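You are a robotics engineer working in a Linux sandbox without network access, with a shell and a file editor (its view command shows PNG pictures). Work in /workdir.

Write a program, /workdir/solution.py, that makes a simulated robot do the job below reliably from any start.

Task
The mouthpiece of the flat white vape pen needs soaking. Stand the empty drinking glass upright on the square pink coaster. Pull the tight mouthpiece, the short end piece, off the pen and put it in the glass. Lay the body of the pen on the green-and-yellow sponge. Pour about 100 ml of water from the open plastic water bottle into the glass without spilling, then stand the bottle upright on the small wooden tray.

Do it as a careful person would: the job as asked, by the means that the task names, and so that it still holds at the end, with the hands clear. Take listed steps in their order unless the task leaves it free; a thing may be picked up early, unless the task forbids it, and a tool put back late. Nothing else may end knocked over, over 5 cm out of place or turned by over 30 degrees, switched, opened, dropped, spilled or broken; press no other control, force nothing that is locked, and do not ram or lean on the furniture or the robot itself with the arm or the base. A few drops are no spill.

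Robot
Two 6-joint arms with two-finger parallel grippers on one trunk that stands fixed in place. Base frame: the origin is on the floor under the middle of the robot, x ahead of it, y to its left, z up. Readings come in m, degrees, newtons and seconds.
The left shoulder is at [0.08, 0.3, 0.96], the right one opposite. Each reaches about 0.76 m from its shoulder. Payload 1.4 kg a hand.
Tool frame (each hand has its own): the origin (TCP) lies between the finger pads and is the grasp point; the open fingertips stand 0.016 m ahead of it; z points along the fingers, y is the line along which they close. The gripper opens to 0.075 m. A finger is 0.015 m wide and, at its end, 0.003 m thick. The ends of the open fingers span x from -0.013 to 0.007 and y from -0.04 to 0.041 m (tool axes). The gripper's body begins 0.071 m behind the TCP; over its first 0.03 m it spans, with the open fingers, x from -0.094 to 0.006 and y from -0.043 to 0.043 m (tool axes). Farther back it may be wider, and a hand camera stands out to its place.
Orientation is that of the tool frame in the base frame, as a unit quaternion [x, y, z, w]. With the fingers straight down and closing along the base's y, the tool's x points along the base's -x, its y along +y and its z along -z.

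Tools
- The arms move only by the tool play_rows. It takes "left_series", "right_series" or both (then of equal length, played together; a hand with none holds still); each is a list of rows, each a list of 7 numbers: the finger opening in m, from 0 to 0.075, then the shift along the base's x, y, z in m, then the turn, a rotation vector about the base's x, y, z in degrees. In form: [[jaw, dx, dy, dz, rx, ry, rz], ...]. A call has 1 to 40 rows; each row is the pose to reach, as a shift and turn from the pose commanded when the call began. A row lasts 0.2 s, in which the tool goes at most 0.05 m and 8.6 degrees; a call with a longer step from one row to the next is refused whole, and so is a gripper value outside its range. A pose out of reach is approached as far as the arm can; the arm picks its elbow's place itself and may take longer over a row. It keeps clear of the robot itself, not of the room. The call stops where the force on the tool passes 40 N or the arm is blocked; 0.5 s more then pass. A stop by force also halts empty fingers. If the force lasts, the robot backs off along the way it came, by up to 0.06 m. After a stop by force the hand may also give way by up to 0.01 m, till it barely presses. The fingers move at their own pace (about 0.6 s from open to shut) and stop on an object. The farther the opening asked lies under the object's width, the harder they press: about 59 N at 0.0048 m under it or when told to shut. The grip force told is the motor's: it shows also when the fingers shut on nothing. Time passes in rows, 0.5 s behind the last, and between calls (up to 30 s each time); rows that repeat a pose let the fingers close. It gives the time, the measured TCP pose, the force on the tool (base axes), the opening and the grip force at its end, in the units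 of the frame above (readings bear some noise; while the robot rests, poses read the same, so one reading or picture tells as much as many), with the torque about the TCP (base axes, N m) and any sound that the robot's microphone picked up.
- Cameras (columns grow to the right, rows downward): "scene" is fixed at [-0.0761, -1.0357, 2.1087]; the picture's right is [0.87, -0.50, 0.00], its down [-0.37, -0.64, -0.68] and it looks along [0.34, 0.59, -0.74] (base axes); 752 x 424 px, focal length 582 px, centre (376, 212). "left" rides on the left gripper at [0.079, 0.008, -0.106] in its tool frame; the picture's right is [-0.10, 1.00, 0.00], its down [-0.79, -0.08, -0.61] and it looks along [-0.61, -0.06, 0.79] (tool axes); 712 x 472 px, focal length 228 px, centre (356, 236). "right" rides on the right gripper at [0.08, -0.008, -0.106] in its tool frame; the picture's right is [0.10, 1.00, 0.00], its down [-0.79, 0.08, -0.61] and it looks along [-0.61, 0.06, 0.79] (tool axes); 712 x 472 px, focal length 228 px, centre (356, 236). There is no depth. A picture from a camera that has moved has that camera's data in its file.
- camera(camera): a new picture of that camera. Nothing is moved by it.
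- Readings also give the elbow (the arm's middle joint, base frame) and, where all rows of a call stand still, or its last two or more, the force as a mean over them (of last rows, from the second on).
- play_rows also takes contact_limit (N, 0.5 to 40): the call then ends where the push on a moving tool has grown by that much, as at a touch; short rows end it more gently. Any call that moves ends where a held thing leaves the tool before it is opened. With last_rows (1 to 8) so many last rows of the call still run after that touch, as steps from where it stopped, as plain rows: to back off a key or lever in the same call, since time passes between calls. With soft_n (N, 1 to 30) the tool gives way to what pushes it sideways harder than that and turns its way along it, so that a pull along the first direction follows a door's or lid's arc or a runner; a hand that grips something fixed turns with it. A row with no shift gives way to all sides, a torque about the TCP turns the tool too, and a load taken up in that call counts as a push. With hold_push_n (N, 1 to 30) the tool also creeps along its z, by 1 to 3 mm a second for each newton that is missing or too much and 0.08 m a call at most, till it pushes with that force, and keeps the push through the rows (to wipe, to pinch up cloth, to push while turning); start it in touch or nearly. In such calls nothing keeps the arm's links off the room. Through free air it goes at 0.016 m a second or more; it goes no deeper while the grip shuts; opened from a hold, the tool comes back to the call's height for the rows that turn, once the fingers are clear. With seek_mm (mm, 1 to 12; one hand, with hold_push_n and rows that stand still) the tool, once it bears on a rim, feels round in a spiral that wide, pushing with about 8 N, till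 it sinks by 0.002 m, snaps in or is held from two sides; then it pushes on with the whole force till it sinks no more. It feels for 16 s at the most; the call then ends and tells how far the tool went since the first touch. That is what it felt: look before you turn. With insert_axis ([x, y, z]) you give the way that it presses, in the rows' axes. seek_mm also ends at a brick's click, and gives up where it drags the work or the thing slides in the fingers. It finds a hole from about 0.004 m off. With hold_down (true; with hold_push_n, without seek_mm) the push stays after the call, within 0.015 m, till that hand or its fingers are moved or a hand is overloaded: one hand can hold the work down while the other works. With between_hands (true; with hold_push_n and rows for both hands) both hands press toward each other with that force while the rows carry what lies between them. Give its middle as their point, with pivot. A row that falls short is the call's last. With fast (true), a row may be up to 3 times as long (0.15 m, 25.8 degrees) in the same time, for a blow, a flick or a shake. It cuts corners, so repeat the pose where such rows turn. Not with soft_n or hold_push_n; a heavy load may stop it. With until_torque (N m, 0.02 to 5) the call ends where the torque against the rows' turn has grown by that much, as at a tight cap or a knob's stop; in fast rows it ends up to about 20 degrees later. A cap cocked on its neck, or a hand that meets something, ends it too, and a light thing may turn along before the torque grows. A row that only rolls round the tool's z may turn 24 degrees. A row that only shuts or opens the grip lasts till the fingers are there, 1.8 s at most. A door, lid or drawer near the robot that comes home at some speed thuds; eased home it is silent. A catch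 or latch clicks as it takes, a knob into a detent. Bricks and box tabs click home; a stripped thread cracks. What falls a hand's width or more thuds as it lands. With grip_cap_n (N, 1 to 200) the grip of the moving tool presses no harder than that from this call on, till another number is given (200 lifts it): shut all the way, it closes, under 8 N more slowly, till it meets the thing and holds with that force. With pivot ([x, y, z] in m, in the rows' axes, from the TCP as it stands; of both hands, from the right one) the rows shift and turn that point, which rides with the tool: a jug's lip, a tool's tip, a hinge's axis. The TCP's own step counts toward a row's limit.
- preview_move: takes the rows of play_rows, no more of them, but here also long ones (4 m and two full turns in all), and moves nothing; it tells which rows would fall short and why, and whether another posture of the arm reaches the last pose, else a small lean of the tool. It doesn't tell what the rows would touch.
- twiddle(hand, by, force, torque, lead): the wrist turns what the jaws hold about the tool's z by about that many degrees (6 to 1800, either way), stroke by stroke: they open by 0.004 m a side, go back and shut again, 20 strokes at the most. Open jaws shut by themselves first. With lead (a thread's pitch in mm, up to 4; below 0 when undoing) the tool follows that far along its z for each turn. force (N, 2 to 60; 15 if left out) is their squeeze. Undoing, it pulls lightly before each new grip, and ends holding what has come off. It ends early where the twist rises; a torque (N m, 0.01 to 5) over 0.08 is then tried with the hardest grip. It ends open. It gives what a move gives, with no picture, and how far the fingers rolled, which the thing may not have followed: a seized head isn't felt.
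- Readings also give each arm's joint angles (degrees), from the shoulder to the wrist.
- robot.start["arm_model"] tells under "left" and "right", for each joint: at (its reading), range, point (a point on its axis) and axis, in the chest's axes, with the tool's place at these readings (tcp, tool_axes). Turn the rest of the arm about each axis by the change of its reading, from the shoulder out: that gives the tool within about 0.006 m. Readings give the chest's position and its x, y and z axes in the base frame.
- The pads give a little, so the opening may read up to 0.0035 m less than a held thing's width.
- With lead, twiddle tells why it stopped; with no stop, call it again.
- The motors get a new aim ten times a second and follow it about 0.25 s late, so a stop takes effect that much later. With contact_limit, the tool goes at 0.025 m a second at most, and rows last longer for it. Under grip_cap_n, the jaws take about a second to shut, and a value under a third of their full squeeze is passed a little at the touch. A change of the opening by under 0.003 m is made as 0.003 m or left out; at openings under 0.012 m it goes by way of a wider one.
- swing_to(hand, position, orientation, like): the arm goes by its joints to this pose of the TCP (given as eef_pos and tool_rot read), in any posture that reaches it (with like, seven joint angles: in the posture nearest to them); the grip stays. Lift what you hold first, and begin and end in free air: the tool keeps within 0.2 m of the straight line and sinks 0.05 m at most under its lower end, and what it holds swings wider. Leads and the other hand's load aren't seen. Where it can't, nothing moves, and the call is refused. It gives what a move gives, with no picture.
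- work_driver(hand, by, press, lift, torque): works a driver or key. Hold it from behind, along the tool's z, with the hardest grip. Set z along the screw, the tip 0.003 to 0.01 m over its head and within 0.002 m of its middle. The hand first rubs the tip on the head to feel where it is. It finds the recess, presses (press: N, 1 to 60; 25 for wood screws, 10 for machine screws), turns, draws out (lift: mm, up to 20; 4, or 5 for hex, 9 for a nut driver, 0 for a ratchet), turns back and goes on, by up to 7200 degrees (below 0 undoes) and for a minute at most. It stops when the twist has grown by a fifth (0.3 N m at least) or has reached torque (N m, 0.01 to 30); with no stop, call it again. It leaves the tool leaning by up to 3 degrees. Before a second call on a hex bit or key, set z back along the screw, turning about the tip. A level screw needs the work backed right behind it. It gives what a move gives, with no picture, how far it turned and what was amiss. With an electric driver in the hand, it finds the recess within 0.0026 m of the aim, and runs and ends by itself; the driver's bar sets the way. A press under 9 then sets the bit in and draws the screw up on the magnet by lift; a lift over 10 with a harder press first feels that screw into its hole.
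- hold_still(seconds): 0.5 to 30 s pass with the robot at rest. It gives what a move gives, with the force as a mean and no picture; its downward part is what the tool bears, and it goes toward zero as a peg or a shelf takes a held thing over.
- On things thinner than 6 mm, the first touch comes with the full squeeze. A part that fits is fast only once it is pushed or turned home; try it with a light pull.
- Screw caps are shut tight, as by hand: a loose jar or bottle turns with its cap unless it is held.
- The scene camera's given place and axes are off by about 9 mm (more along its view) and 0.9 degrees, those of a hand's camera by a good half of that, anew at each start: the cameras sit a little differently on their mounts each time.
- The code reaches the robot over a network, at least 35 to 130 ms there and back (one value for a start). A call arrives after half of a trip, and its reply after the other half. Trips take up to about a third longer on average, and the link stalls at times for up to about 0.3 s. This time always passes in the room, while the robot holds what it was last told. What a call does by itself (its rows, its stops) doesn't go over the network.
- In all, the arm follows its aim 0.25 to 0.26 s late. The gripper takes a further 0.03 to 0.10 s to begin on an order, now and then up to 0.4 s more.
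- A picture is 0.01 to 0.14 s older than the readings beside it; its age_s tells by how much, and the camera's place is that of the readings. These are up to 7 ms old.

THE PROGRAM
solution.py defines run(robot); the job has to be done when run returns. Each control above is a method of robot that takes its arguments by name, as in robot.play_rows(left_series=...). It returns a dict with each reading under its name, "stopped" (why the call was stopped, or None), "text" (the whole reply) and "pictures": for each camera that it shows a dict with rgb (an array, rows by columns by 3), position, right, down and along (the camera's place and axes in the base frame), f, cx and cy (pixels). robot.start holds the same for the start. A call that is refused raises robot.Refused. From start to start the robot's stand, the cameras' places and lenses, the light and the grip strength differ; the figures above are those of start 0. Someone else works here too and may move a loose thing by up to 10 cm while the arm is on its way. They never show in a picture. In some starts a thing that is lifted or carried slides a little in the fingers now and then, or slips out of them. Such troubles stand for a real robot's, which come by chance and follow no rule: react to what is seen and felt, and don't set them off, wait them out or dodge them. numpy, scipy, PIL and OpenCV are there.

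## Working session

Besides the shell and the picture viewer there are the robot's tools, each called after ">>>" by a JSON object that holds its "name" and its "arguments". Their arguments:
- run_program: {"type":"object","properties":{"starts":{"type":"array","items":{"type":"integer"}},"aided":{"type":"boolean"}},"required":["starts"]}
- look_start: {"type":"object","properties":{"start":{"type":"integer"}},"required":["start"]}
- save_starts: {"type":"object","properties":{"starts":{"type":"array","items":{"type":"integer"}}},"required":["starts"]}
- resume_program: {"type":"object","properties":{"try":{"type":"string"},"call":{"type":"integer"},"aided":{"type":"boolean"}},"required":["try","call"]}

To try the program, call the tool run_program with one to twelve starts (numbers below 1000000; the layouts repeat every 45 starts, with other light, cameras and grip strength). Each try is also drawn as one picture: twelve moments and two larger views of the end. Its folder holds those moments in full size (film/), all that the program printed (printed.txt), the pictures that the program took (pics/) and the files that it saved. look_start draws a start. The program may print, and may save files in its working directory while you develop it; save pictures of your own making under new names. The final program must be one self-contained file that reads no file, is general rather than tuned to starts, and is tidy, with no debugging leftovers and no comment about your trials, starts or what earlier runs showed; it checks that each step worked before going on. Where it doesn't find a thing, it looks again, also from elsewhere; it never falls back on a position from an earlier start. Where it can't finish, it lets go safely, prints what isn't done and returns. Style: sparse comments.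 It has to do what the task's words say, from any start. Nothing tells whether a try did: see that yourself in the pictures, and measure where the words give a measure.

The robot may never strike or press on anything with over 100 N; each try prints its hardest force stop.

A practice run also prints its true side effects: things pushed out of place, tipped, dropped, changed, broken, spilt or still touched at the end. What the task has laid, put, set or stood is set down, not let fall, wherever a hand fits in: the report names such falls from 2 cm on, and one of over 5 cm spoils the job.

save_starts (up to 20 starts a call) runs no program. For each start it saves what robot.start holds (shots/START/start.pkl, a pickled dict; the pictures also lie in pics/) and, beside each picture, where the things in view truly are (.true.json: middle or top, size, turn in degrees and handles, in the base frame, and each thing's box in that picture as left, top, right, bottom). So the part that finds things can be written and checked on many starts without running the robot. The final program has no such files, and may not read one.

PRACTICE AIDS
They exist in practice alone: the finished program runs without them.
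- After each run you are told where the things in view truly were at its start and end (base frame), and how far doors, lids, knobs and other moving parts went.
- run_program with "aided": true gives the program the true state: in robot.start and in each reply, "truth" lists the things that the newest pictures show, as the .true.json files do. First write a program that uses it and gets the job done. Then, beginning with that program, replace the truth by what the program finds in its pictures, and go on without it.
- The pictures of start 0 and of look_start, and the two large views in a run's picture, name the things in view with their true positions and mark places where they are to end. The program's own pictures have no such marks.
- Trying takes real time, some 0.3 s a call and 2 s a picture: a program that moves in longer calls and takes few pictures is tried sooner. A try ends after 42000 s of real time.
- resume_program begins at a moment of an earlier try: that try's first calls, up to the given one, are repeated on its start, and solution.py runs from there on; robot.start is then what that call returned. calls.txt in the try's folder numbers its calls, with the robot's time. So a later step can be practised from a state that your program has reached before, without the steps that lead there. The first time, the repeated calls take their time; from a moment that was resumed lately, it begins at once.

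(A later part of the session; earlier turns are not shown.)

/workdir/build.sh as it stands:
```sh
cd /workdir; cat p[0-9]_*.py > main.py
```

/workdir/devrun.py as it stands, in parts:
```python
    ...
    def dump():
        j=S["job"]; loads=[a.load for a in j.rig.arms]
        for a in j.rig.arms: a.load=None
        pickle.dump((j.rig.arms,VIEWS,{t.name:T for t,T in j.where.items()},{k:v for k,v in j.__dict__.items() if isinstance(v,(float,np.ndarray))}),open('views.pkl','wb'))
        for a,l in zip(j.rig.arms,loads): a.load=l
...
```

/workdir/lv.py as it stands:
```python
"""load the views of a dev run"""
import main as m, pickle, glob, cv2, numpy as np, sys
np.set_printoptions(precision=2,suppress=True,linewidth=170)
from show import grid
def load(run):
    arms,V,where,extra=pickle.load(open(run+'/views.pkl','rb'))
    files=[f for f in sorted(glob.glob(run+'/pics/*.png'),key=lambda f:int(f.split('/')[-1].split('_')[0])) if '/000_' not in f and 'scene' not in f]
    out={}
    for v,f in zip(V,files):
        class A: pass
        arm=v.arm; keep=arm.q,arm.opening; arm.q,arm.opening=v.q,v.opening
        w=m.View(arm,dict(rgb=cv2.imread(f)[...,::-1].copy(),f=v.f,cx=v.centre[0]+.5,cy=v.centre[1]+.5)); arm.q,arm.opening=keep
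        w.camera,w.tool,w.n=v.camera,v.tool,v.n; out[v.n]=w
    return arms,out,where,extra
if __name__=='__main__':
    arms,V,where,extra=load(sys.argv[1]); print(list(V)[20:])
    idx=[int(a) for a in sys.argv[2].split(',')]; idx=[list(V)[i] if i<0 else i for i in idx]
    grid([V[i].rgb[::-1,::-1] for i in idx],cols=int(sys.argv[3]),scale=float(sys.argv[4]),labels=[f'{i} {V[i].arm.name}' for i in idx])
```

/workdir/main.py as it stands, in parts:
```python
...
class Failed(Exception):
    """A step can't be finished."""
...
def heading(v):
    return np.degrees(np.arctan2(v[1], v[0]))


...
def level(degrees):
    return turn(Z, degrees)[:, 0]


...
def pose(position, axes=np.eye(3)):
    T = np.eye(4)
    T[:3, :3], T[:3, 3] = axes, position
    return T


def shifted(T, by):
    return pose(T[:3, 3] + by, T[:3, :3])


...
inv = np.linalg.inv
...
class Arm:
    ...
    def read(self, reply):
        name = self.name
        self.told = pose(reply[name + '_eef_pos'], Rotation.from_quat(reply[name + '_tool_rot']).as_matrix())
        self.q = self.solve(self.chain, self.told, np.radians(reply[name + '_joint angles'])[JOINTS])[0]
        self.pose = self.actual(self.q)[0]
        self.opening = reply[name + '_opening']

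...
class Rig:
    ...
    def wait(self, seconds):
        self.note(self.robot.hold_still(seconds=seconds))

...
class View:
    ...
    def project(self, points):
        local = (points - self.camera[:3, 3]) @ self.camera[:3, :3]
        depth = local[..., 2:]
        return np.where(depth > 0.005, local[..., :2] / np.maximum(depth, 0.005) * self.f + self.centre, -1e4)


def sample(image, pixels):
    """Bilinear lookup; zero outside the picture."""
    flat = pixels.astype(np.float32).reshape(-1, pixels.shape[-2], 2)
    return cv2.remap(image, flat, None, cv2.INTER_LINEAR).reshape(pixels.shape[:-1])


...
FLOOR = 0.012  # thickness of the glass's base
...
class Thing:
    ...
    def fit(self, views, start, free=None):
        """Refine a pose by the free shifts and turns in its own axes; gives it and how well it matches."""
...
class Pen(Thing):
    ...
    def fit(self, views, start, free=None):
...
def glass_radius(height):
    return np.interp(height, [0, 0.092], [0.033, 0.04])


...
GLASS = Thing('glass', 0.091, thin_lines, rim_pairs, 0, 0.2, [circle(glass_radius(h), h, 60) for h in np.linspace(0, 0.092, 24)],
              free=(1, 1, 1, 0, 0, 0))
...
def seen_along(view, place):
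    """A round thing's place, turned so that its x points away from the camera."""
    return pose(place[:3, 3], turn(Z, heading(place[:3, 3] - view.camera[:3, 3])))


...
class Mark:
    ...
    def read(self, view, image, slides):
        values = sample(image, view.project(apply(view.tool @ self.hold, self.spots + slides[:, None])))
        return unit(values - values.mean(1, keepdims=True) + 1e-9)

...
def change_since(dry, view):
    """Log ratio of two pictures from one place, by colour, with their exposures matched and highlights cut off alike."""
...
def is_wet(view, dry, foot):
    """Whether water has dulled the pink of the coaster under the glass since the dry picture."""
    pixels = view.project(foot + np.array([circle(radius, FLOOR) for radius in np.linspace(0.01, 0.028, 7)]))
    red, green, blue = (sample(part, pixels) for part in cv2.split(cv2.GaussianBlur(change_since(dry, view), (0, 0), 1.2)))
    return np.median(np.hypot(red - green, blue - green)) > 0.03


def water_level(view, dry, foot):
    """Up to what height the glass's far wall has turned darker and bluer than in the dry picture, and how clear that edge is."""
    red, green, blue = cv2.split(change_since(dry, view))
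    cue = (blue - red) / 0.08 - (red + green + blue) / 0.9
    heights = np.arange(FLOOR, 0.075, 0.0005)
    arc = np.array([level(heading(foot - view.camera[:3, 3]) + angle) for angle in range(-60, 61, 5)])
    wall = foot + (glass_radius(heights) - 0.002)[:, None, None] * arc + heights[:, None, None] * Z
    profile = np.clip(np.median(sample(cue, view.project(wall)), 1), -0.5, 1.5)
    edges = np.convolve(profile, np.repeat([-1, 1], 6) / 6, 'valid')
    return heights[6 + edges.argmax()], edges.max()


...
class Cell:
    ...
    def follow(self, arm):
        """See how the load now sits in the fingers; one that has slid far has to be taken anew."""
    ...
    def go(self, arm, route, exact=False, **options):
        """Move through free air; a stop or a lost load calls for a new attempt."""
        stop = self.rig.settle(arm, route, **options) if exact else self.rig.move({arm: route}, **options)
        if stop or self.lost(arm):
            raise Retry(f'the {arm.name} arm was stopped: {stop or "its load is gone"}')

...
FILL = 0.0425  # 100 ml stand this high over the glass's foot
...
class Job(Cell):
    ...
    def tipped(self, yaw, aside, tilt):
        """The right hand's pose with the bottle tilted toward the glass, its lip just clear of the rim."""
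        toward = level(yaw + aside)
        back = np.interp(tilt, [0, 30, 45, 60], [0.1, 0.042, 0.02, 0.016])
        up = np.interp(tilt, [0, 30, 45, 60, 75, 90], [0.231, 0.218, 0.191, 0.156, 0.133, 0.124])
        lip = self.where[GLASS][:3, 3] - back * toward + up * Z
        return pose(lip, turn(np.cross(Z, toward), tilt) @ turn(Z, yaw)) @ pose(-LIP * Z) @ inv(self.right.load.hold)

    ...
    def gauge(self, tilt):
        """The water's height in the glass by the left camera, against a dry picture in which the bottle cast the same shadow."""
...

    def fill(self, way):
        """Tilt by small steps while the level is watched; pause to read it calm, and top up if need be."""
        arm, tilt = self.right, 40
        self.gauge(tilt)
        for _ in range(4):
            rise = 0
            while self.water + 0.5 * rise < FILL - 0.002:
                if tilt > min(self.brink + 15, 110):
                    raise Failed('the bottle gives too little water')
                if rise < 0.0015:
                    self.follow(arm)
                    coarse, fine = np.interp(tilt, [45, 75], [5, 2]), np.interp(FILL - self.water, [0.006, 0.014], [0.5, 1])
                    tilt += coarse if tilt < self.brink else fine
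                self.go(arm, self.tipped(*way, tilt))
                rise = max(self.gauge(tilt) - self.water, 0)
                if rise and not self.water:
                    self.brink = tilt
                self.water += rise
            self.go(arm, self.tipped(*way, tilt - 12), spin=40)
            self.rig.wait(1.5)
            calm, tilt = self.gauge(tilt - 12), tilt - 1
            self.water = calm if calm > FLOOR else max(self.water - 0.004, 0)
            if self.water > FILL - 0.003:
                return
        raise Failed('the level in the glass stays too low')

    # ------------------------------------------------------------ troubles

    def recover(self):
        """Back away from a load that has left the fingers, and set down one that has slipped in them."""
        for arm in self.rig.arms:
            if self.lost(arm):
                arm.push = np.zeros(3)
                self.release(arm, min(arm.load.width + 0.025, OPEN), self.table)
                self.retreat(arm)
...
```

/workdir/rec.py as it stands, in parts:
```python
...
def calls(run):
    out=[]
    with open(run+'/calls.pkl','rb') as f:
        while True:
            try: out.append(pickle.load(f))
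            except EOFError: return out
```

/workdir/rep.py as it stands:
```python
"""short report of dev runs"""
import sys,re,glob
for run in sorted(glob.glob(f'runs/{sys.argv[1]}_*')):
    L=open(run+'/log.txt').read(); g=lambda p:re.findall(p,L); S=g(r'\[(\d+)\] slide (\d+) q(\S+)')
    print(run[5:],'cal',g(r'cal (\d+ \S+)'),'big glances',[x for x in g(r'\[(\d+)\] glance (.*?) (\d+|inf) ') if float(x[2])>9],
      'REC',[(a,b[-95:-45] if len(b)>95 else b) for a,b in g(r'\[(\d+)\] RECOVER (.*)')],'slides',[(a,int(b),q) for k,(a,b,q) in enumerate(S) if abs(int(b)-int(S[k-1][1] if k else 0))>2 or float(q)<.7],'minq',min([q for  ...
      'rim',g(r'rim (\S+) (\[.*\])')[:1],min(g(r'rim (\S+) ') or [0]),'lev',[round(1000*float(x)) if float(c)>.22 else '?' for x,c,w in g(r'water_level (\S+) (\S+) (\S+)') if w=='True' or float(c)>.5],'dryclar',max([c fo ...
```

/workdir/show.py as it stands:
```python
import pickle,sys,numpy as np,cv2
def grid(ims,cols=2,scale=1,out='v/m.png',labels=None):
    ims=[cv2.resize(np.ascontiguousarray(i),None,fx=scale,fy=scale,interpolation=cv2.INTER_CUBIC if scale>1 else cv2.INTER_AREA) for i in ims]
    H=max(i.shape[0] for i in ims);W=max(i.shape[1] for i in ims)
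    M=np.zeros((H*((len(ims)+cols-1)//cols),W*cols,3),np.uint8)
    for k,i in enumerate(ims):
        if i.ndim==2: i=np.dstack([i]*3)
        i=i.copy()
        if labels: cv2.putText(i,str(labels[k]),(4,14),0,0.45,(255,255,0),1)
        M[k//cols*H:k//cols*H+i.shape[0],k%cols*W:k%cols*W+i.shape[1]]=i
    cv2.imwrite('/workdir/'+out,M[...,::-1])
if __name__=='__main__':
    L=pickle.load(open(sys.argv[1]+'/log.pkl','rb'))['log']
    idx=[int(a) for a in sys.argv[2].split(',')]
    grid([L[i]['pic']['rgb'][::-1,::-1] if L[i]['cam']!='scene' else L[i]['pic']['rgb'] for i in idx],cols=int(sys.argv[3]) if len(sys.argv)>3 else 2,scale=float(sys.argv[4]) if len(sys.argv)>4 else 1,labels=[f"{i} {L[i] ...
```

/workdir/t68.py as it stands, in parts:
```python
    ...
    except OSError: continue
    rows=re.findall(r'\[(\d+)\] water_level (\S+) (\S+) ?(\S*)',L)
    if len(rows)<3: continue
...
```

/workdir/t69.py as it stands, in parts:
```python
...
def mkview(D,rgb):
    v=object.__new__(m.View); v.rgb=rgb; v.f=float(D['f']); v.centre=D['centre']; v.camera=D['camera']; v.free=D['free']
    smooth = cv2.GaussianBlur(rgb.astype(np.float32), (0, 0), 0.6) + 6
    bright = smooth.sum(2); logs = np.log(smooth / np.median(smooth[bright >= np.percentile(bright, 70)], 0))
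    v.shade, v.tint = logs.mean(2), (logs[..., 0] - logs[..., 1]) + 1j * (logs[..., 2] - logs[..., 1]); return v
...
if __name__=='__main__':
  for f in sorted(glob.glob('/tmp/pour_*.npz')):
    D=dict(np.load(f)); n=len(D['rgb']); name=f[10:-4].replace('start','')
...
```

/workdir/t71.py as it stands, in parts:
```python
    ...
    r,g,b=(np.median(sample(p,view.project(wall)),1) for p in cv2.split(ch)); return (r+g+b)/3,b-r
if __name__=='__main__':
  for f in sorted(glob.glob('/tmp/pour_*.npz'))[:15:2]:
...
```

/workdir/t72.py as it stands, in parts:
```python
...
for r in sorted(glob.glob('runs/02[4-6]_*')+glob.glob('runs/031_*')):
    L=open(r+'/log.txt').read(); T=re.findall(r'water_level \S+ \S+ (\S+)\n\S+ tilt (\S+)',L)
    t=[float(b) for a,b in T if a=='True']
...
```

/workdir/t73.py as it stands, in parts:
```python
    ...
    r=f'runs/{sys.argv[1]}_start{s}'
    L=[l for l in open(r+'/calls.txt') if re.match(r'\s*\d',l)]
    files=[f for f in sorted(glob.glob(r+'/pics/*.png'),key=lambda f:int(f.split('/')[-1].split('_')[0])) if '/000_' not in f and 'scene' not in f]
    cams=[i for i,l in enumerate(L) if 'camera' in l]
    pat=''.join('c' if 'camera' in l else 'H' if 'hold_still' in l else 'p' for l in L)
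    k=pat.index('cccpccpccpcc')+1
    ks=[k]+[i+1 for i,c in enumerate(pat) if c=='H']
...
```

>>> {"name": "run_program", "arguments": {"starts": [153,150]}}

```text
start 153: the program ran to its end; ended at 293 s after 234 calls; force stops 0; side effects: none; picture: runs/036_start153/film.png
truly, at the start (base frame, m): drinking glass middle [0.48, -0.17, 0.796], turned -90.0 degrees; coaster middle [0.61, -0.05, 0.752], turned -90.0 degrees; vape pen middle [0.459, 0.332, 0.756], turned 68.0 degrees; vape mouthpiece middle [0.509, 0.312, 0.756], turned 68.0 degrees; sponge middle [0.45, -0.04, 0.766]; water bottle middle [0.62, -0.21, 0.856], turned -90.0 degrees; wooden tray middle [0.48, -0.3, 0.756], turned 0.0 degrees; end of the coiled cable middle [0.396, 0.418, 0.756], turned -79.0 degrees; studio headphones middle [0.482, 0.145, 0.792], turned -66.0 degrees; headphone cable middle [0.393, 0.35, 0.655]; B5 piano key middle [0.655, 0.356, 0.792], turned to -0.0 degrees (shut 0.0, open 3.0); C6 piano key middle [0.664, 0.335, 0.792], turned to -0.0 degrees (shut 0.0, open 3.0); A5 piano key middle [0.656, 0.381, 0.792], turned to -0.0 degrees (shut 0.0, open 3.0); G5 piano key middle [0.657, 0.407, 0.792], turned to -0.0 degrees (shut 0.0, open 3.0); F5 piano key middle [0.657, 0.432, 0.792], turned to -0.0 degrees (shut 0.0, open 3.0); A sharp 5 piano key middle [0.692, 0.366, 0.798], turned to -0.0 degrees (shut 0.0, open 3.0)
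truly, at the end (base frame, m): drinking glass middle [0.612, -0.055, 0.8], turned -83.0 degrees; coaster middle [0.61, -0.05, 0.752], turned -90.0 degrees; vape pen middle [0.446, -0.039, 0.788], turned -12.0 degrees; sponge middle [0.45, -0.04, 0.766]; water bottle middle [0.479, -0.299, 0.86], turned -101.0 degrees; wooden tray middle [0.481, -0.3, 0.756], turned 0.0 degrees; studio headphones middle [0.482, 0.145, 0.792], turned -66.0 degrees; end of the coiled cable middle [0.396, 0.418, 0.756], turned -79.0 degrees; headphone cable middle [0.393, 0.35, 0.655]; B5 piano key middle [0.655, 0.356, 0.792], turned to -0.0 degrees (shut 0.0, open 3.0); C6 piano key middle [0.664, 0.335, 0.792], turned to -0.0 degrees (shut 0.0, open 3.0); A5 piano key middle [0.656, 0.381, 0.792], turned to -0.0 degrees (shut 0.0, open 3.0); G5 piano key middle [0.657, 0.407, 0.792], turned to -0.0 degrees (shut 0.0, open 3.0); F5 piano key middle [0.657, 0.432, 0.792], turned to -0.0 degrees (shut 0.0, open 3.0); A sharp 5 piano key middle [0.692, 0.366, 0.798], turned to -0.0 degrees (shut 0.0, open 3.0); E5 piano key middle [0.659, 0.451, 0.792], turned to -0.0 degrees (shut 0.0, open 3.0)
truly, parts that move: B5 piano key turns from 0 (shut) to 3 (open) degrees: -0 at the start, -0 to -0 on the way, -0 at the end; C6 piano key turns from 0 (shut) to 3 (open) degrees: -0 at the start, -0 to -0 on the way, -0 at the end; A5 piano key turns from 0 (shut) to 3 (open) degrees: -0 at the start, -0 to -0 on the way, -0 at the end; G5 piano key turns from 0 (shut) to 3 (open) degrees: -0 at the start, -0 to -0 on the way, -0 at the end; F5 piano key turns from 0 (shut) to 3 (open) degrees: -0 at the start, -0 to -0 on the way, -0 at the end; A sharp 5 piano key turns from 0 (shut) to 3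 (open) degrees: -0 at the start, -0 to -0 on the way, -0 at the end; E5 piano key turns from 0 (shut) to 3 (open) degrees: -0 at the start, -0 to -0 on the way, -0 at the end; D5 piano key turns from 0 (shut) to 3 (open) degrees: -0 at the start, -0 to -0 on the way, -0 at the end
Done; the water stands 41 mm over the foot of the glass

start 150: the program ran to its end; ended at 281 s after 237 calls; force stops 0; side effects: none; picture: runs/036_start150/film.png
truly, at the start (base frame, m): drinking glass middle [0.48, -0.22, 0.796], turned -90.0 degrees; coaster middle [0.61, -0.1, 0.752], turned -90.0 degrees; vape pen middle [0.459, 0.282, 0.756], turned 68.0 degrees; vape mouthpiece middle [0.509, 0.262, 0.756], turned 68.0 degrees; sponge middle [0.45, -0.09, 0.766]; water bottle middle [0.62, -0.26, 0.856], turned -90.0 degrees; wooden tray middle [0.48, -0.35, 0.756], turned 0.0 degrees; end of the coiled cable middle [0.396, 0.368, 0.756], turned -79.0 degrees; studio headphones middle [0.482, 0.095, 0.792], turned -66.0 degrees; headphone cable middle [0.393, 0.3, 0.655]; B5 piano key middle [0.655, 0.306, 0.792], turned to -0.0 degrees (shut 0.0, open 3.0); A5 piano key middle [0.656, 0.331, 0.792], turned to -0.0 degrees (shut 0.0, open 3.0); G5 piano key middle [0.657, 0.357, 0.792], turned to -0.0 degrees (shut 0.0, open 3.0); C6 piano key middle [0.664, 0.285, 0.792], turned to -0.0 degrees (shut 0.0, open 3.0); F5 piano key middle [0.657, 0.382, 0.792], turned to -0.0 degrees (shut 0.0, open 3.0); chequered mouse pad middle [0.534, 0.522, 0.751], turned -91.0 degrees
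truly, at the end (base frame, m): drinking glass middle [0.61, -0.099, 0.8], turned -84.0 degrees; coaster middle [0.61, -0.1, 0.752], turned -90.0 degrees; vape pen middle [0.447, -0.092, 0.788], turned -15.0 degrees; sponge middle [0.45, -0.09, 0.766]; water bottle middle [0.481, -0.35, 0.86], turned -101.0 degrees; wooden tray middle [0.48, -0.35, 0.756], turned 0.0 degrees; studio headphones middle [0.482, 0.095, 0.792], turned -66.0 degrees; headphone cable middle [0.393, 0.3, 0.655]; B5 piano key middle [0.655, 0.306, 0.792], turned to -0.0 degrees (shut 0.0, open 3.0); A5 piano key middle [0.656, 0.331, 0.792], turned to -0.0 degrees (shut 0.0, open 3.0); C6 piano key middle [0.664, 0.285, 0.792], turned to -0.0 degrees (shut 0.0, open 3.0); G5 piano key middle [0.657, 0.357, 0.792], turned to -0.0 degrees (shut 0.0, open 3.0); F5 piano key middle [0.657, 0.382, 0.792], turned to -0.0 degrees (shut 0.0, open 3.0); E5 piano key middle [0.659, 0.401, 0.792], turned to -0.0 degrees (shut 0.0, open 3.0); chequered mouse pad middle [0.534, 0.522, 0.751], turned -91.0 degrees; A sharp 5 piano key middle [0.692, 0.316, 0.798], turned to -0.0 degrees (shut 0.0, open 3.0)
truly, parts that move: B5 piano key turns from 0 (shut) to 3 (open) degrees: -0 at the start, -0 to -0 on the way, -0 at the end; A5 piano key turns from 0 (shut) to 3 (open) degrees: -0 at the start, -0 to -0 on the way, -0 at the end; G5 piano key turns from 0 (shut) to 3 (open) degrees: -0 at the start, -0 to -0 on the way, -0 at the end; C6 piano key turns from 0 (shut) to 3 (open) degrees: -0 at the start, -0 to -0 on the way, -0 at the end; F5 piano key turns from 0 (shut) to 3 (open) degrees: -0 at the start, -0 to -0 on the way, -0 at the end; E5 piano key turns from 0 (shut) to 3 (open) degrees: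 -0 at the start, -0 to -0 on the way, -0 at the end; D5 piano key turns from 0 (shut) to 3 (open) degrees: -0 at the start, -0 to -0 on the way, -0 at the end; C5 piano key turns from 0 (shut) to 3 (open) degrees: -0 at the start, -0 to -0 on the way, -0 at the end
Done; the water stands 44 mm over the foot of the glass
```

```bash
cd /workdir && cp main.py solution.py; python rep.py 036; ls -la v/m.png
```

```text
036_start150 cal ['310 0.26'] big glances [] REC [] slides [] minq 0.87 pull ['0'] white ['0.3117'] sponge ['0.0001'] rim [] 0 lev [23, 28, 32, 35, 38, 41, 39, 42, 44] dryclar 0.07 tilt ['74.6'] Done; the water stands 44 mm over the foot of the glass
036_start153 cal ['338 0.29'] big glances [('62', 'glass', '10')] REC [] slides [] minq 0.90 pull ['0'] white ['0.3426'] sponge ['0.0'] rim [] 0 lev [23, 28, 33, 34, 37, 40, 40] dryclar 0.08 tilt ['72.3'] Done; the water stands 41 mm over the foot of the glass
-rw-r--r-- 1 agent agent 586250 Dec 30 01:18 v/m.png
```

View /workdir/v/m.png

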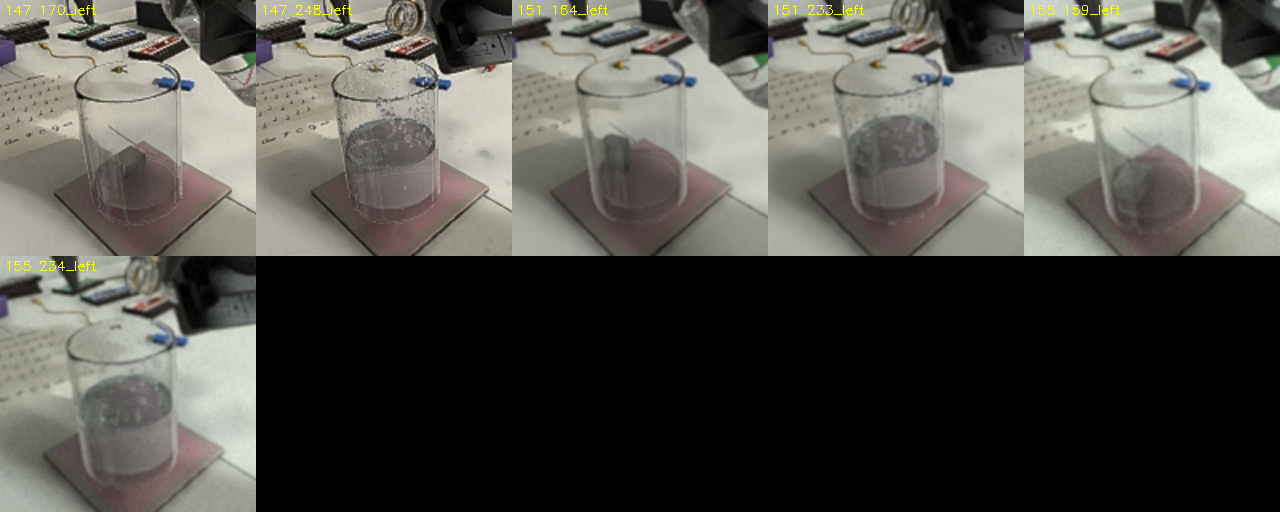

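```bash
cd /workdir && cat > t74.py <<'E'
"""replay the gauge on the pictures of a self-contained run (camera from the json files)"""
import sys,glob,re,json,cv2,numpy as np,main as m
from main import *
def series(r):
    L=[l for l in open(r+'/calls.txt') if re.match(r'\s*\d',l)]
    files=[f for f in sorted(glob.glob(r+'/pics/*.png'),key=lambda f:int(f.split('/')[-1].split('_')[0])) if '/000_' not in f and 'scene' not in f]
    cams=[i for i,l in enumerate(L) if 'camera' in l]
    pat=''.join('c' if 'camera' in l else 'H' if 'hold_still' in l else 'p' for l in L)
    k0=pat.index('cccpccpccpcc')+1; k1=pat.rindex('H')+1
    return [(k,pat[k-1]=='H',float(L[k].split()[1]),f) for k,f in zip(cams,files) if k0<=k<=k1 and 'left' in f]
if __name__=='__main__':
    S=series(sys.argv[1]); print(open(S[0][3][:-4]+'.json').read()[:600])
E
python t74.py runs/035_start153
```

```text
{"position": [0.4194, 0.0851, 0.932], "right": [0.5752, 0.8169, 0.0424], "down": [0.0915, -0.1158, 0.989], "along": [0.813, -0.565, -0.1413], "f": 228.1, "cx": 356.0, "cy": 236.0, "age_s": 0.02}
```

```bash
cd /workdir && cat > t75.py <<'E'
import sys,lv
from t74 import *
from t69 import mkview
arms,V,where,extra=lv.load(sys.argv[2])
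S2=series(sys.argv[2]); ref=list(V.values())
files=[f for f in sorted(glob.glob(sys.argv[2]+'/pics/*.png'),key=lambda f:int(f.split('/')[-1].split('_')[0])) if '/000_' not in f and 'scene' not in f]
rv=ref[files.index(S2[0][3])]
def cam(f):
    J=json.load(open(f[:-4]+'.json')); return pose(J['position'],np.transpose([J['right'],J['down'],J['along']]))
fix=inv(cam(S2[0][3]))@rv.camera
S=series(sys.argv[1]); D=dict(f=rv.f,centre=rv.centre,camera=cam(S[0][3])@fix,free=rv.free)
W=[mkview(D,cv2.imread(f)[...,::-1].copy()) for _,_,_,f in S]
g=where['glass']
g,q=max((GLASS.fit([W[0]],shifted(seen_along(W[0],g),a*Y+b*Z),(0,1,1,0,0,0)) for a in(-.008,0,.008) for b in (-.005,0,.005)),key=lambda x:x[1]); foot=g[:3,3]; print(q,foot)
dry=W[0]
for (k,calm,t,f),v in zip(S,W):
    l,c=water_level(v,dry,foot); w=is_wet(v,W[0],foot)
    if not w: dry=v
    else: print('%s%.0fs:%.1f/%.2f'%('CALM' if calm else '',t,1000*l,c),end='  ')
E
python t75.py runs/035_start153 runs/036_start153
```

```text
0.2559614954289928 [ 0.61 -0.05  0.75]
265s:17.5/0.15  266s:18.0/0.29  268s:24.5/0.60  269s:24.5/0.52  270s:26.5/0.58  272s:29.5/0.28  273s:32.5/0.46  274s:32.5/0.49  276s:32.5/0.45  277s:37.0/0.54  278s:36.5/0.38  280s:40.5/0.54  CALM283s:39.0/0.67  285s:39.0/0.29  287s:42.5/0.39  CALM290s:40.5/0.41  292s:32.0/0.30  294s:31.0/0.32  295s:30.5/0.22  297s:31.5/0.29  298s:34.0/0.22  300s:44.5/0.36  301s:47.0/0.78  CALM305s:47.5/1.06  
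```

```bash
cd /workdir && cat >> t75.py <<'E'
if len(sys.argv)>3:
    from show import grid
    ims=[];labs=[]
    heights = np.arange(0.005, 0.075, 0.0005)[::-1]
    for (k,calm,t,f),v in list(zip(S,W))[-11:]:
        red, green, blue = cv2.split(change_since(dry, v)); cue = (blue - red) / 0.08 - (red + green + blue) / 0.9
        arc = np.array([level(heading(foot - v.camera[:3, 3]) + a) for a in np.arange(90, -91, -1.5)])
        wall = foot + (glass_radius(heights) - 0.002)[:, None, None] * arc + heights[:, None, None] * Z
        px=v.project(wall); c=np.uint8(np.clip((sample(cue,px)+.5)*127,0,255))
        im=np.vstack([np.dstack([sample(np.ascontiguousarray(v.rgb[...,i]),px) for i in range(3)]),np.dstack([c]*3)])
        for h in (.03,.04,.05):
            y=np.abs(heights-h).argmin(); im[y,:5]=im[y+len(heights),:5]=(255,0,0)
        ims.append(im); labs.append('%s%.0f'%('C' if calm else '',t))
    grid(ims,cols=6,scale=1.6,labels=labs)
E
python t75.py runs/035_start153 runs/036_start153 x >/dev/null && echo ok; ls /tmp/pour_* | wc -l
```

```text
ok
16
```

View /workdir/v/m.png

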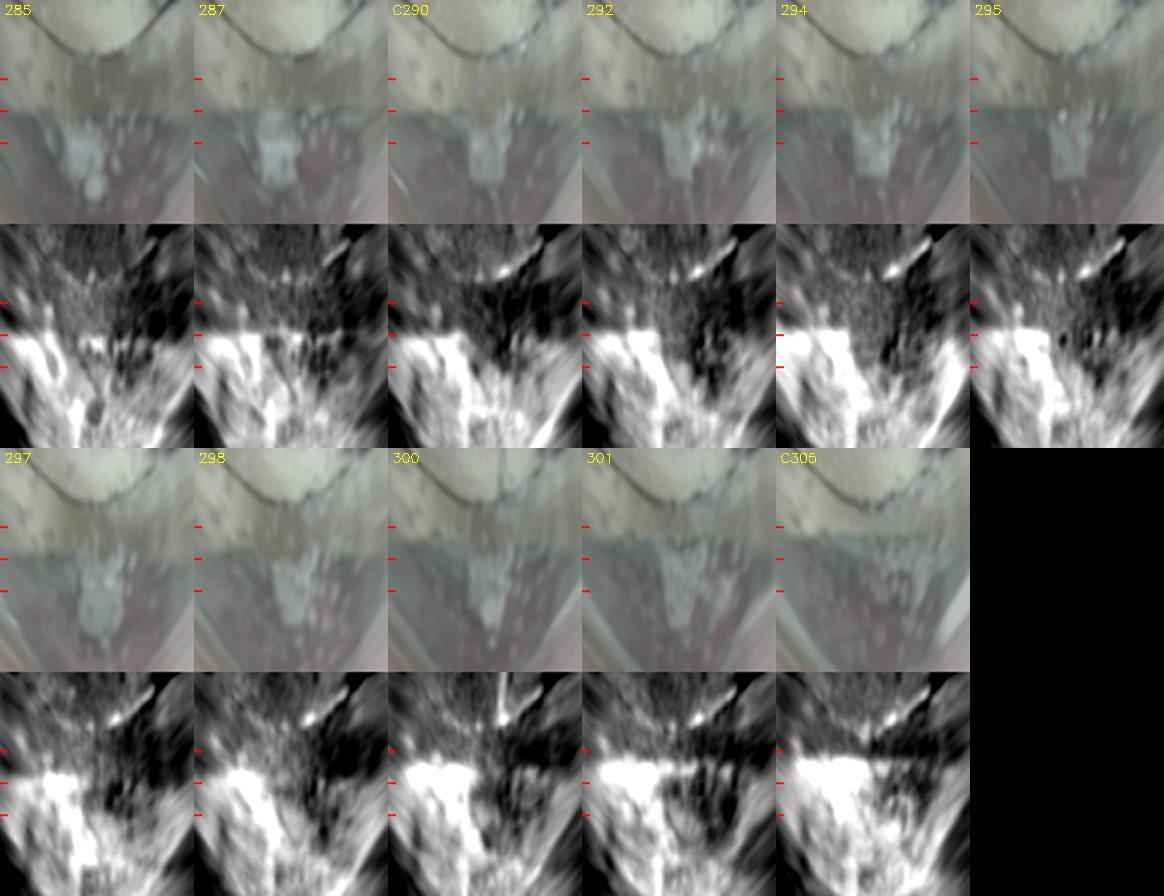

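```bash
cd /workdir && cat > t76.py <<'E'
"""unwrapped cue maps of all saved pours -> /tmp/walls.pkl"""
import lv,pickle
from t74 import *
from t69 import mkview
arms,V,where,extra=lv.load('runs/036_start153'); ref=[v for v in V.values() if v.arm.name=='left'][-4]
S2=series('runs/036_start153')
files=[f for f in sorted(glob.glob('runs/036_start153/pics/*.png'),key=lambda f:int(f.split('/')[-1].split('_')[0])) if '/000_' not in f and 'scene' not in f]
rv=list(V.values())[files.index(S2[0][3])]
def cam(f):
    J=json.load(open(f[:-4]+'.json')); return pose(J['position'],np.transpose([J['right'],J['down'],J['along']])),J
def wallmap(v,dry,foot):
    heights = np.arange(FLOOR, 0.075, 0.0005)
    red, green, blue = cv2.split(change_since(dry, v)); cue = (blue - red) / 0.08 - (red + green + blue) / 0.9
    arc = np.array([level(heading(foot - v.camera[:3, 3]) + a) for a in range(-90, 91, 5)])
    return sample(cue,v.project(foot + (glass_radius(heights) - 0.002)[:, None, None] * arc + heights[:, None, None] * Z))
def maps(W,foot):
    out=[];dry=W[0]
    for v in W[1:]:
        w=is_wet(v,W[0],foot); out.append((w,wallmap(v,dry,foot)))
        if not w: dry=v
    return out
OUT={}
COAST={0:(.66,-.1),1:(.61,-.05),2:(.61,-.1),3:(.66,-.15)}
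for r in sorted(glob.glob('runs/03[2456]_*')):
    if r.startswith('runs/032_start144'): continue
    try: S=series(r)
    except Exception as e: print(r,e); continue
    C,J=cam(S[0][3]); D=dict(f=J['f'],centre=np.array([J['cx'],J['cy']])-.5,camera=C,free=rv.free)
    W=[mkview(D,cv2.imread(f)[...,::-1].copy()) for _,_,_,f in S]
    best=[]
    for xy in [(.66,-.1),(.61,-.05),(.61,-.1),(.66,-.15)]:
        g=seen_along(W[0],pose([*xy,.754]))
        best+=[(*GLASS.fit([W[0]],g@pose([0,a,b]),(0,1,1,0,0,0)),abs(a)+abs(b)) for a in np.arange(-.018,.019,.006) for b in np.arange(-.018,.019,.006)]
    g,q,_=max(best,key=lambda x:x[1]); g,q=GLASS.fit([W[0]],g,(1,1,1,0,0,0))
    OUT[r[5:8]+'_'+r[-3:]]=maps(W,g[:3,3]); print(r[-3:],round(q,2),end='; ',flush=True)
for f in sorted(glob.glob('/tmp/pour_*.npz')):
    D=dict(np.load(f))
    if len(D['rgb'])<=50: OUT[f[10:-4].replace('start','')]=maps([mkview(D,im) for im in D['rgb']],D['foot'])
pickle.dump(OUT,open('/tmp/walls.pkl','wb'))
E
timeout 550 python t76.py
cat > t77.py <<'E'
import pickle,numpy as np,sys
from scipy import ndimage
O=pickle.load(open('/tmp/walls.pkl','rb')); H=np.arange(12,75,.5); K=np.repeat([-1,1],6)/6
def pick(e): return H[6+e.argmax()],e.max()
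def arc(M,a): return M[:,18-a//5:19+a//5]
def edges(M): return np.stack([np.convolve(c,K,'valid') for c in M.T],1)
F={'median60':lambda M:pick(np.convolve(np.clip(np.median(arc(M,60),1),-.5,1.5),K,'valid')),
   'mean60':lambda M:pick(np.convolve(np.clip(arc(M,60),-.5,1.5).mean(1),K,'valid')),
   'mean75':lambda M:pick(np.convolve(np.clip(arc(M,75),-.5,1.5).mean(1),K,'valid')),
   'mean90':lambda M:pick(np.convolve(np.clip(arc(M,90),-.5,1.5).mean(1),K,'valid')),
   'medE75':lambda M:pick(np.median(edges(np.clip(arc(M,75),-.5,1.5)),1)),
   'medE60':lambda M:pick(np.median(edges(np.clip(arc(M,60),-.5,1.5)),1)),
   'p65E75':lambda M:pick(np.percentile(edges(np.clip(arc(M,75),-.5,1.5)),65,1)),}
if __name__=='__main__':
  for n,f in F.items():
    dry=[];bad=0;tot=0;cl=[];unclear=0;final=[];up=0
    for name,S in O.items():
        R=[(w,*f(M)) for w,M in S]; dry.append(max([c for w,l,c in R if not w] or [0]))
        wet=[(l,c) for w,l,c in R if w][2:]
        if not wet: continue
        top=0
        for l,c in wet:
            tot+=1; cl.append(c)
            if c<.22: unclear+=1; continue
            bad+=l<top-4; top=max(top,l); up+=l>wet[-1][0]+2.5
        final.append(wet[-1][0])
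    print(n,'n',tot,'drops',bad,'ups',up,'unclear',unclear,'clar p5 %.2f p50 %.2f'%tuple(np.percentile(cl,[5,50])),'dry top',np.round(sorted(dry)[-4:],2),'final %.2f'%np.mean(final))
E
python t77.py
```

```text
135 0.09; 136 0.16; 137 0.12; 138 0.17; 139 0.18; 140 0.2; 141 0.12; 142 0.22; 143 0.29; 145 0.14; 146 0.08; 144 0.16; 147 0.33; 148 0.13; 149 0.24; 150 0.28; 151 0.18; 152 0.18; 153 0.17; 154 0.19; 155 0.23; 156 0.25; 157 0.12; 158 0.23; 150 0.33; 153 0.17; median60 n 389 drops 2 ups 0 unclear 14 clar p5 0.25 p50 0.80 dry top [0.16 0.24 0.25 0.28] final 42.16
mean60 n 389 drops 2 ups 1 unclear 22 clar p5 0.21 p50 0.65 dry top [0.17 0.19 0.19 0.26] final 43.59
mean75 n 389 drops 5 ups 1 unclear 24 clar p5 0.18 p50 0.61 dry top [0.16 0.19 0.2  0.22] final 43.78
mean90 n 389 drops 4 ups 1 unclear 35 clar p5 0.17 p50 0.56 dry top [0.14 0.18 0.2  0.26] final 43.88
medE75 n 389 drops 2 ups 2 unclear 34 clar p5 0.15 p50 0.69 dry top [0.13 0.13 0.14 0.15] final 43.89
medE60 n 389 drops 1 ups 2 unclear 29 clar p5 0.18 p50 0.72 dry top [0.16 0.16 0.17 0.21] final 43.92
p65E75 n 389 drops 4 ups 1 unclear 12 clar p5 0.28 p50 0.83 dry top [0.21 0.21 0.22 0.23] final 43.69
```

```bash
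cd /workdir && cat > t78.py <<'E'
from t77 import *
F['mix']=lambda M:pick((np.convolve(np.clip(np.median(arc(M,60),1),-.5,1.5),K,'valid')+np.percentile(edges(np.clip(arc(M,75),-.5,1.5)),70,1))/2)
for name,S in O.items():
    R={n:[F[n](M) for w,M in S if w] for n in('median60','p65E75','mix')}
    a,b=R['median60'],R['p65E75']
    if sum(abs(x[0]-y[0])>2.5 and max(x[1],y[1])>.22 for x,y in zip(a,b))>1 or (a and abs(a[-1][0]-b[-1][0])>1):
        for n,r in R.items(): print(name,n[:6].ljust(6),' '.join('%d'%l if c>.22 else '?' for l,c in r))
E
python t78.py
```

```text
032_136 median ? ? 18 22 24 24 24 27 30 33 35 39 36
032_136 p65E75 ? ? 17 22 22 27 25 24 31 35 36 40 36
032_136 mix    ? ? 18 22 23 27 24 27 30 34 36 39 37
032_139 median 17 19 22 20 25 26 30 31 39 38
032_139 p65E75 16 18 19 20 24 26 31 30 36 36
032_139 mix    16 19 19 20 24 26 31 30 39 38
032_140 median 22 28 28 32 33 35 39 39 36 42
032_140 p65E75 22 28 30 32 36 37 40 39 36 44
032_140 mix    22 28 29 32 33 35 39 40 36 43
032_141 median ? ? ? 23 ? ? ? 30
032_141 p65E75 ? ? ? ? 26 ? ? ?
032_141 mix    ? ? ? ? ? ? ? ?
032_142 median ? ? 15 25 ? 30 ? ? 34 36 35 38 36
032_142 p65E75 ? ? 15 16 25 ? 35 25 ? 44 35 46 46
032_142 mix    ? ? 15 24 ? 30 35 25 ? 36 35 38 36
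032_145 median ? ? ? ? 16 ? 28 28
032_145 p65E75 ? ? ? ? 16 ? 15 36
032_145 mix    ? ? ? ? 16 ? 28 28
034_144 median ? 28 33 33 35 39 38 40 42 41 43 46 48 50
034_144 p65E75 ? 23 35 33 ? 41 38 43 45 45 44 47 51 54
034_144 mix    ? 22 36 33 35 39 38 40 42 45 43 46 51 53
035_149 median ? 17 21 24 25 27 29 31 35 34 35 37 39 39
035_149 p65E75 ? 18 22 25 27 28 31 32 34 34 36 38 41 40
035_149 mix    ? 17 22 25 26 27 30 31 35 34 36 37 39 38
035_152 median ? 25 ? 31 33 37 38 42 44 46
035_152 p65E75 17 25 17 32 34 41 39 43 45 48
035_152 mix    18 25 38 32 34 41 39 42 44 46
035_153 median ? ?
035_153 p65E75 ? ?
035_153 mix    ? ?
035_157 median ? 29 32 33 36 36 41 45 47 48
035_157 p65E75 21 30 33 32 36 36 44 44 47 49
035_157 mix    ? 29 32 33 36 36 43 45 47 48
```

```bash
cd /workdir && cat > t79.py <<'E'
import sys,pickle
sys.argv=['','runs/035_start153','runs/036_start153']
src=open('t76.py').read(); exec(open('t75.py').read().split('dry=W[0]')[0]); exec(src[src.index('def wallmap'):src.index('OUT={}')])
O=pickle.load(open('/tmp/walls.pkl','rb')); O={k:v for k,v in O.items() if k[:3] not in('032','034','035','036')}
O['035_153']=maps(W,foot)
import re
for r in ('runs/034_start144','runs/036_start150','runs/036_start153'):
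    arms,V,where,extra=lv.load(r); n=[int(a) for a in re.findall(r'\[(\d+)\] water_level',open(r+'/log.txt').read())]
    O[r[5:8]+'_'+r[-3:]]=maps([V[i] for i in n],extra['foot'])
pickle.dump(O,open('/tmp/walls.pkl','wb'))
E
python t79.py && python t77.py && python t78.py
```

```text
0.2559614954289928 [ 0.61 -0.05  0.75]
median60 n 217 drops 3 ups 0 unclear 4 clar p5 0.36 p50 0.88 dry top [0.13 0.16 0.16 0.3 ] final 42.39
mean60 n 217 drops 0 ups 0 unclear 2 clar p5 0.36 p50 0.72 dry top [0.14 0.15 0.17 0.17] final 42.56
mean75 n 217 drops 0 ups 0 unclear 2 clar p5 0.38 p50 0.70 dry top [0.12 0.13 0.14 0.16] final 42.58
mean90 n 217 drops 0 ups 0 unclear 2 clar p5 0.38 p50 0.65 dry top [0.11 0.12 0.12 0.14] final 42.61
medE75 n 217 drops 0 ups 0 unclear 2 clar p5 0.37 p50 0.78 dry top [0.12 0.12 0.12 0.13] final 42.67
medE60 n 217 drops 0 ups 0 unclear 2 clar p5 0.37 p50 0.79 dry top [0.15 0.15 0.16 0.18] final 42.61
p65E75 n 217 drops 0 ups 0 unclear 0 clar p5 0.54 p50 0.89 dry top [0.19 0.21 0.21 0.22] final 42.58
035_153 median ? 18 24 24 26 29 32 32 32 37 36 40 39 39 42 40 32 31 ? 31 ? 44 47 47
035_153 p65E75 ? 21 24 25 26 29 30 31 32 36 37 40 40 39 41 39 41 42 42 42 43 46 47 48
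035_153 mix    ? 20 25 24 26 29 31 32 32 36 37 40 40 39 41 40 41 42 42 31 42 46 47 48
```

```bash
cd /workdir && python - <<'E'
s=open('p4_find.py').read()
s=s.replace("for angle in range(-60, 61, 5)])\n    wall","for angle in range(-75, 76, 5)])\n    wall")
s=s.replace("profile = np.clip(np.median(sample(cue, view.project(wall)), 1), -0.5, 1.5)","profile = np.clip(sample(cue, view.project(wall)), -0.5, 1.5).mean(1)")
open('p4_find.py','w').write(s)
s=open('p6_job.py').read()
a=s.index("    def fill(self, way):"); b=s.index("    # ------------------------------------------------------------ troubles")
s=s[:a]+'''    def fill(self, way):
        """Tilt by small steps while the level is watched; pause to read it calm, and top up by dashes if need be."""
        arm, tilt, limit = self.right, 40, np.inf
        self.gauge(tilt)
        for _ in range(10):
            rise = 0
            while self.water + 0.5 * rise < FILL - 0.002 and tilt < limit:
                if tilt > min(self.brink + 15, 110):
                    raise Failed('the bottle gives too little water')
                if rise < 0.0015:
                    self.follow(arm)
                    coarse, fine = np.interp(tilt, [45, 75], [5, 2]), np.interp(FILL - self.water, [0.006, 0.014], [0.5, 1])
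                    tilt += coarse if tilt < self.brink else fine
                self.go(arm, self.tipped(*way, tilt))
                rise = max(self.gauge(tilt) - self.water, 0)
                if rise and not self.water:
                    self.brink = tilt
                self.water += rise
            self.go(arm, self.tipped(*way, tilt - 12), spin=40)
            self.rig.wait(1.5)
            calm = self.gauge(tilt - 12)
            self.water = calm if calm > FLOOR else max(self.water - 0.004, 0)
            if self.water > FILL - 0.003:
                return
            tilt, limit = tilt - 1, tilt + 0.9 if self.water else np.inf
        raise Failed('the level in the glass stays too low')

'''+s[b:]
open('p6_job.py','w').write(s)
E
sh build.sh; diff main.py old/main_035.py; python t75.py runs/035_start153 runs/036_start153; echo; cat > t80.py <<'E'
from t69 import *
for f in sorted(glob.glob('/tmp/pour_*.npz')):
    D=dict(np.load(f)); n=len(D['rgb']); name=f[10:-4].replace('start','')
    if n>50 or '144' in name: continue
    S=series(D,np.ones(n),wet_new,m.water_level)
    top=np.percentile(D['rgb'][0].max(2),65); g=255/top*(1+.12*np.cos(np.arange(n)*.9))
    A,B=series(D,g,wet_new,level_new),series(D,g,wet_new,m.water_level)
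    f=lambda S:' '.join('%d'%round(1000*s[1]) if s[2]>.22 else '?' for s in S[-5:])
    print(name,'plain',f(S),'| burnt old',f(A),'| new',f(B))
E
python t80.py
```

```text
749c749
<     arc = np.array([level(heading(foot - view.camera[:3, 3]) + angle) for angle in range(-75, 76, 5)])
---
>     arc = np.array([level(heading(foot - view.camera[:3, 3]) + angle) for angle in range(-60, 61, 5)])
751c751
<     profile = np.clip(sample(cue, view.project(wall)), -0.5, 1.5).mean(1)
---
>     profile = np.clip(np.median(sample(cue, view.project(wall)), 1), -0.5, 1.5)
1404,1405c1404,1405
<         """Tilt by small steps while the level is watched; pause to read it calm, and top up by dashes if need be."""
<         arm, tilt, limit = self.right, 40, np.inf
---
>         """Tilt by small steps while the level is watched; pause to read it calm, and top up if need be."""
>         arm, tilt = self.right, 40
1407c1407
<         for _ in range(10):
---
>         for _ in range(4):
1409c1409
<             while self.water + 0.5 * rise < FILL - 0.002 and tilt < limit:
---
>             while self.water + 0.5 * rise < FILL - 0.002:
1423c1423
<             calm = self.gauge(tilt - 12)
---
>             calm, tilt = self.gauge(tilt - 12), tilt - 1
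1427d1426
<             tilt, limit = tilt - 1, tilt + 0.9 if self.water else np.inf
0.2559614954289928 [ 0.61 -0.05  0.75]
265s:17.5/0.09  266s:21.5/0.31  268s:24.5/0.50  269s:25.5/0.43  270s:28.0/0.43  272s:30.0/0.34  273s:31.5/0.56  274s:32.0/0.53  276s:34.0/0.40  277s:36.5/0.57  278s:37.5/0.57  280s:40.0/0.41  CALM283s:39.5/0.70  285s:39.5/0.47  287s:41.5/0.45  CALM290s:40.0/0.48  292s:41.5/0.41  294s:42.0/0.37  295s:42.0/0.39  297s:43.0/0.28  298s:42.5/0.29  300s:46.0/0.45  301s:47.0/0.57  CALM305s:48.0/0.68  
026_20 plain 35 36 38 40 40 | burnt old 33 33 35 38 38 | new 34 34 ? 39 39
026_21 plain 33 37 38 41 41 | burnt old 32 36 37 40 41 | new 32 36 38 40 41
026_22 plain 34 37 38 43 42 | burnt old 16 16 17 43 42 | new ? ? 16 42 41
026_28 plain 37 39 39 43 44 | burnt old 35 38 30 29 42 | new 36 39 38 23 42
026_29 plain 37 37 39 43 43 | burnt old 15 15 15 15 15 | new 15 15 15 15 42
026_30 plain 36 38 40 41 42 | burnt old 36 37 39 41 42 | new 36 38 39 41 42
028_33 plain 38 38 38 40 40 | burnt old 37 37 37 39 39 | new 37 37 37 39 39
030_33 plain 40 40 40 44 45 | burnt old 39 40 40 42 44 | new 39 39 39 42 44
031_38 plain 38 39 40 41 42 | burnt old 37 38 40 41 42 | new 37 38 40 41 42
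031_39 plain 37 38 41 44 43 | burnt old 36 38 41 43 43 | new 36 38 41 43 43
031_40 plain 37 38 39 41 43 | burnt old 36 37 38 40 42 | new 36 37 38 39 42
031_41 plain 32 36 39 42 43 | burnt old 31 35 38 42 42 | new 31 35 38 42 42
031_42 plain 30 31 37 40 41 | burnt old 30 32 35 37 39 | new 30 32 35 38 40
031_43 plain 37 38 40 44 44 | burnt old 36 36 36 42 42 | new 36 37 38 42 43
```

```bash
cd /workdir && python - <<'E'
s=open('p6_job.py').read()
s=s.replace('''            tilt, limit = tilt - 1, tilt + 0.9 if self.water else np.inf
''','''            limit = tilt + 0.9 if self.water else np.inf
            tilt -= 1
''')
open('p6_job.py','w').write(s)
E
sh build.sh; cat > t81.py <<'E'
import sys,glob,re,cv2,numpy as np
from show import grid
ims=[];labs=[]
for r,ks in (('runs/035_start150',lambda p:[i for i in range(p.index('H'),len(p)) if p[i]=='c'][1:7]),('runs/035_start153',lambda p:[i for i in range(35,55) if p[i]=='c'][-6:])):
    L=[l for l in open(r+'/calls.txt') if re.match(r'\s*\d',l)]
    files=[f for f in sorted(glob.glob(r+'/pics/*.png'),key=lambda f:int(f.split('/')[-1].split('_')[0])) if '/000_' not in f and 'scene' not in f]
    cams=[i for i,l in enumerate(L) if 'camera' in l]
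    pat=''.join('c' if 'camera' in l else 'H' if 'hold_still' in l else 'p' for l in L)
    for k in ks(pat):
        f=files[cams.index(k)]; ims.append(cv2.imread(f)[::-1,::-1,::-1][130:472,206:506]); labs.append(r[-3:]+' '+f.split('/')[-1][:-4])
grid(ims,cols=6,scale=.7,labels=labs)
E
python t81.py && echo ok
cat > sol_top.py <<'E'
import sys; sys.path.insert(0,'/workdir')
import devrun, main as m
old=m.Job.gauge; S={'calm':0,'last':0}
def gauge(self,tilt):
    r=old(self,tilt)
    if tilt<S['last']-5: S['calm']+=1
    S['last']=tilt
    return r+0.012 if not S['calm'] and r>0.028 else r
m.Job.gauge=gauge
def run(robot): devrun.go(robot)
E
cp sol_top.py solution.py
```

```text
ok
```

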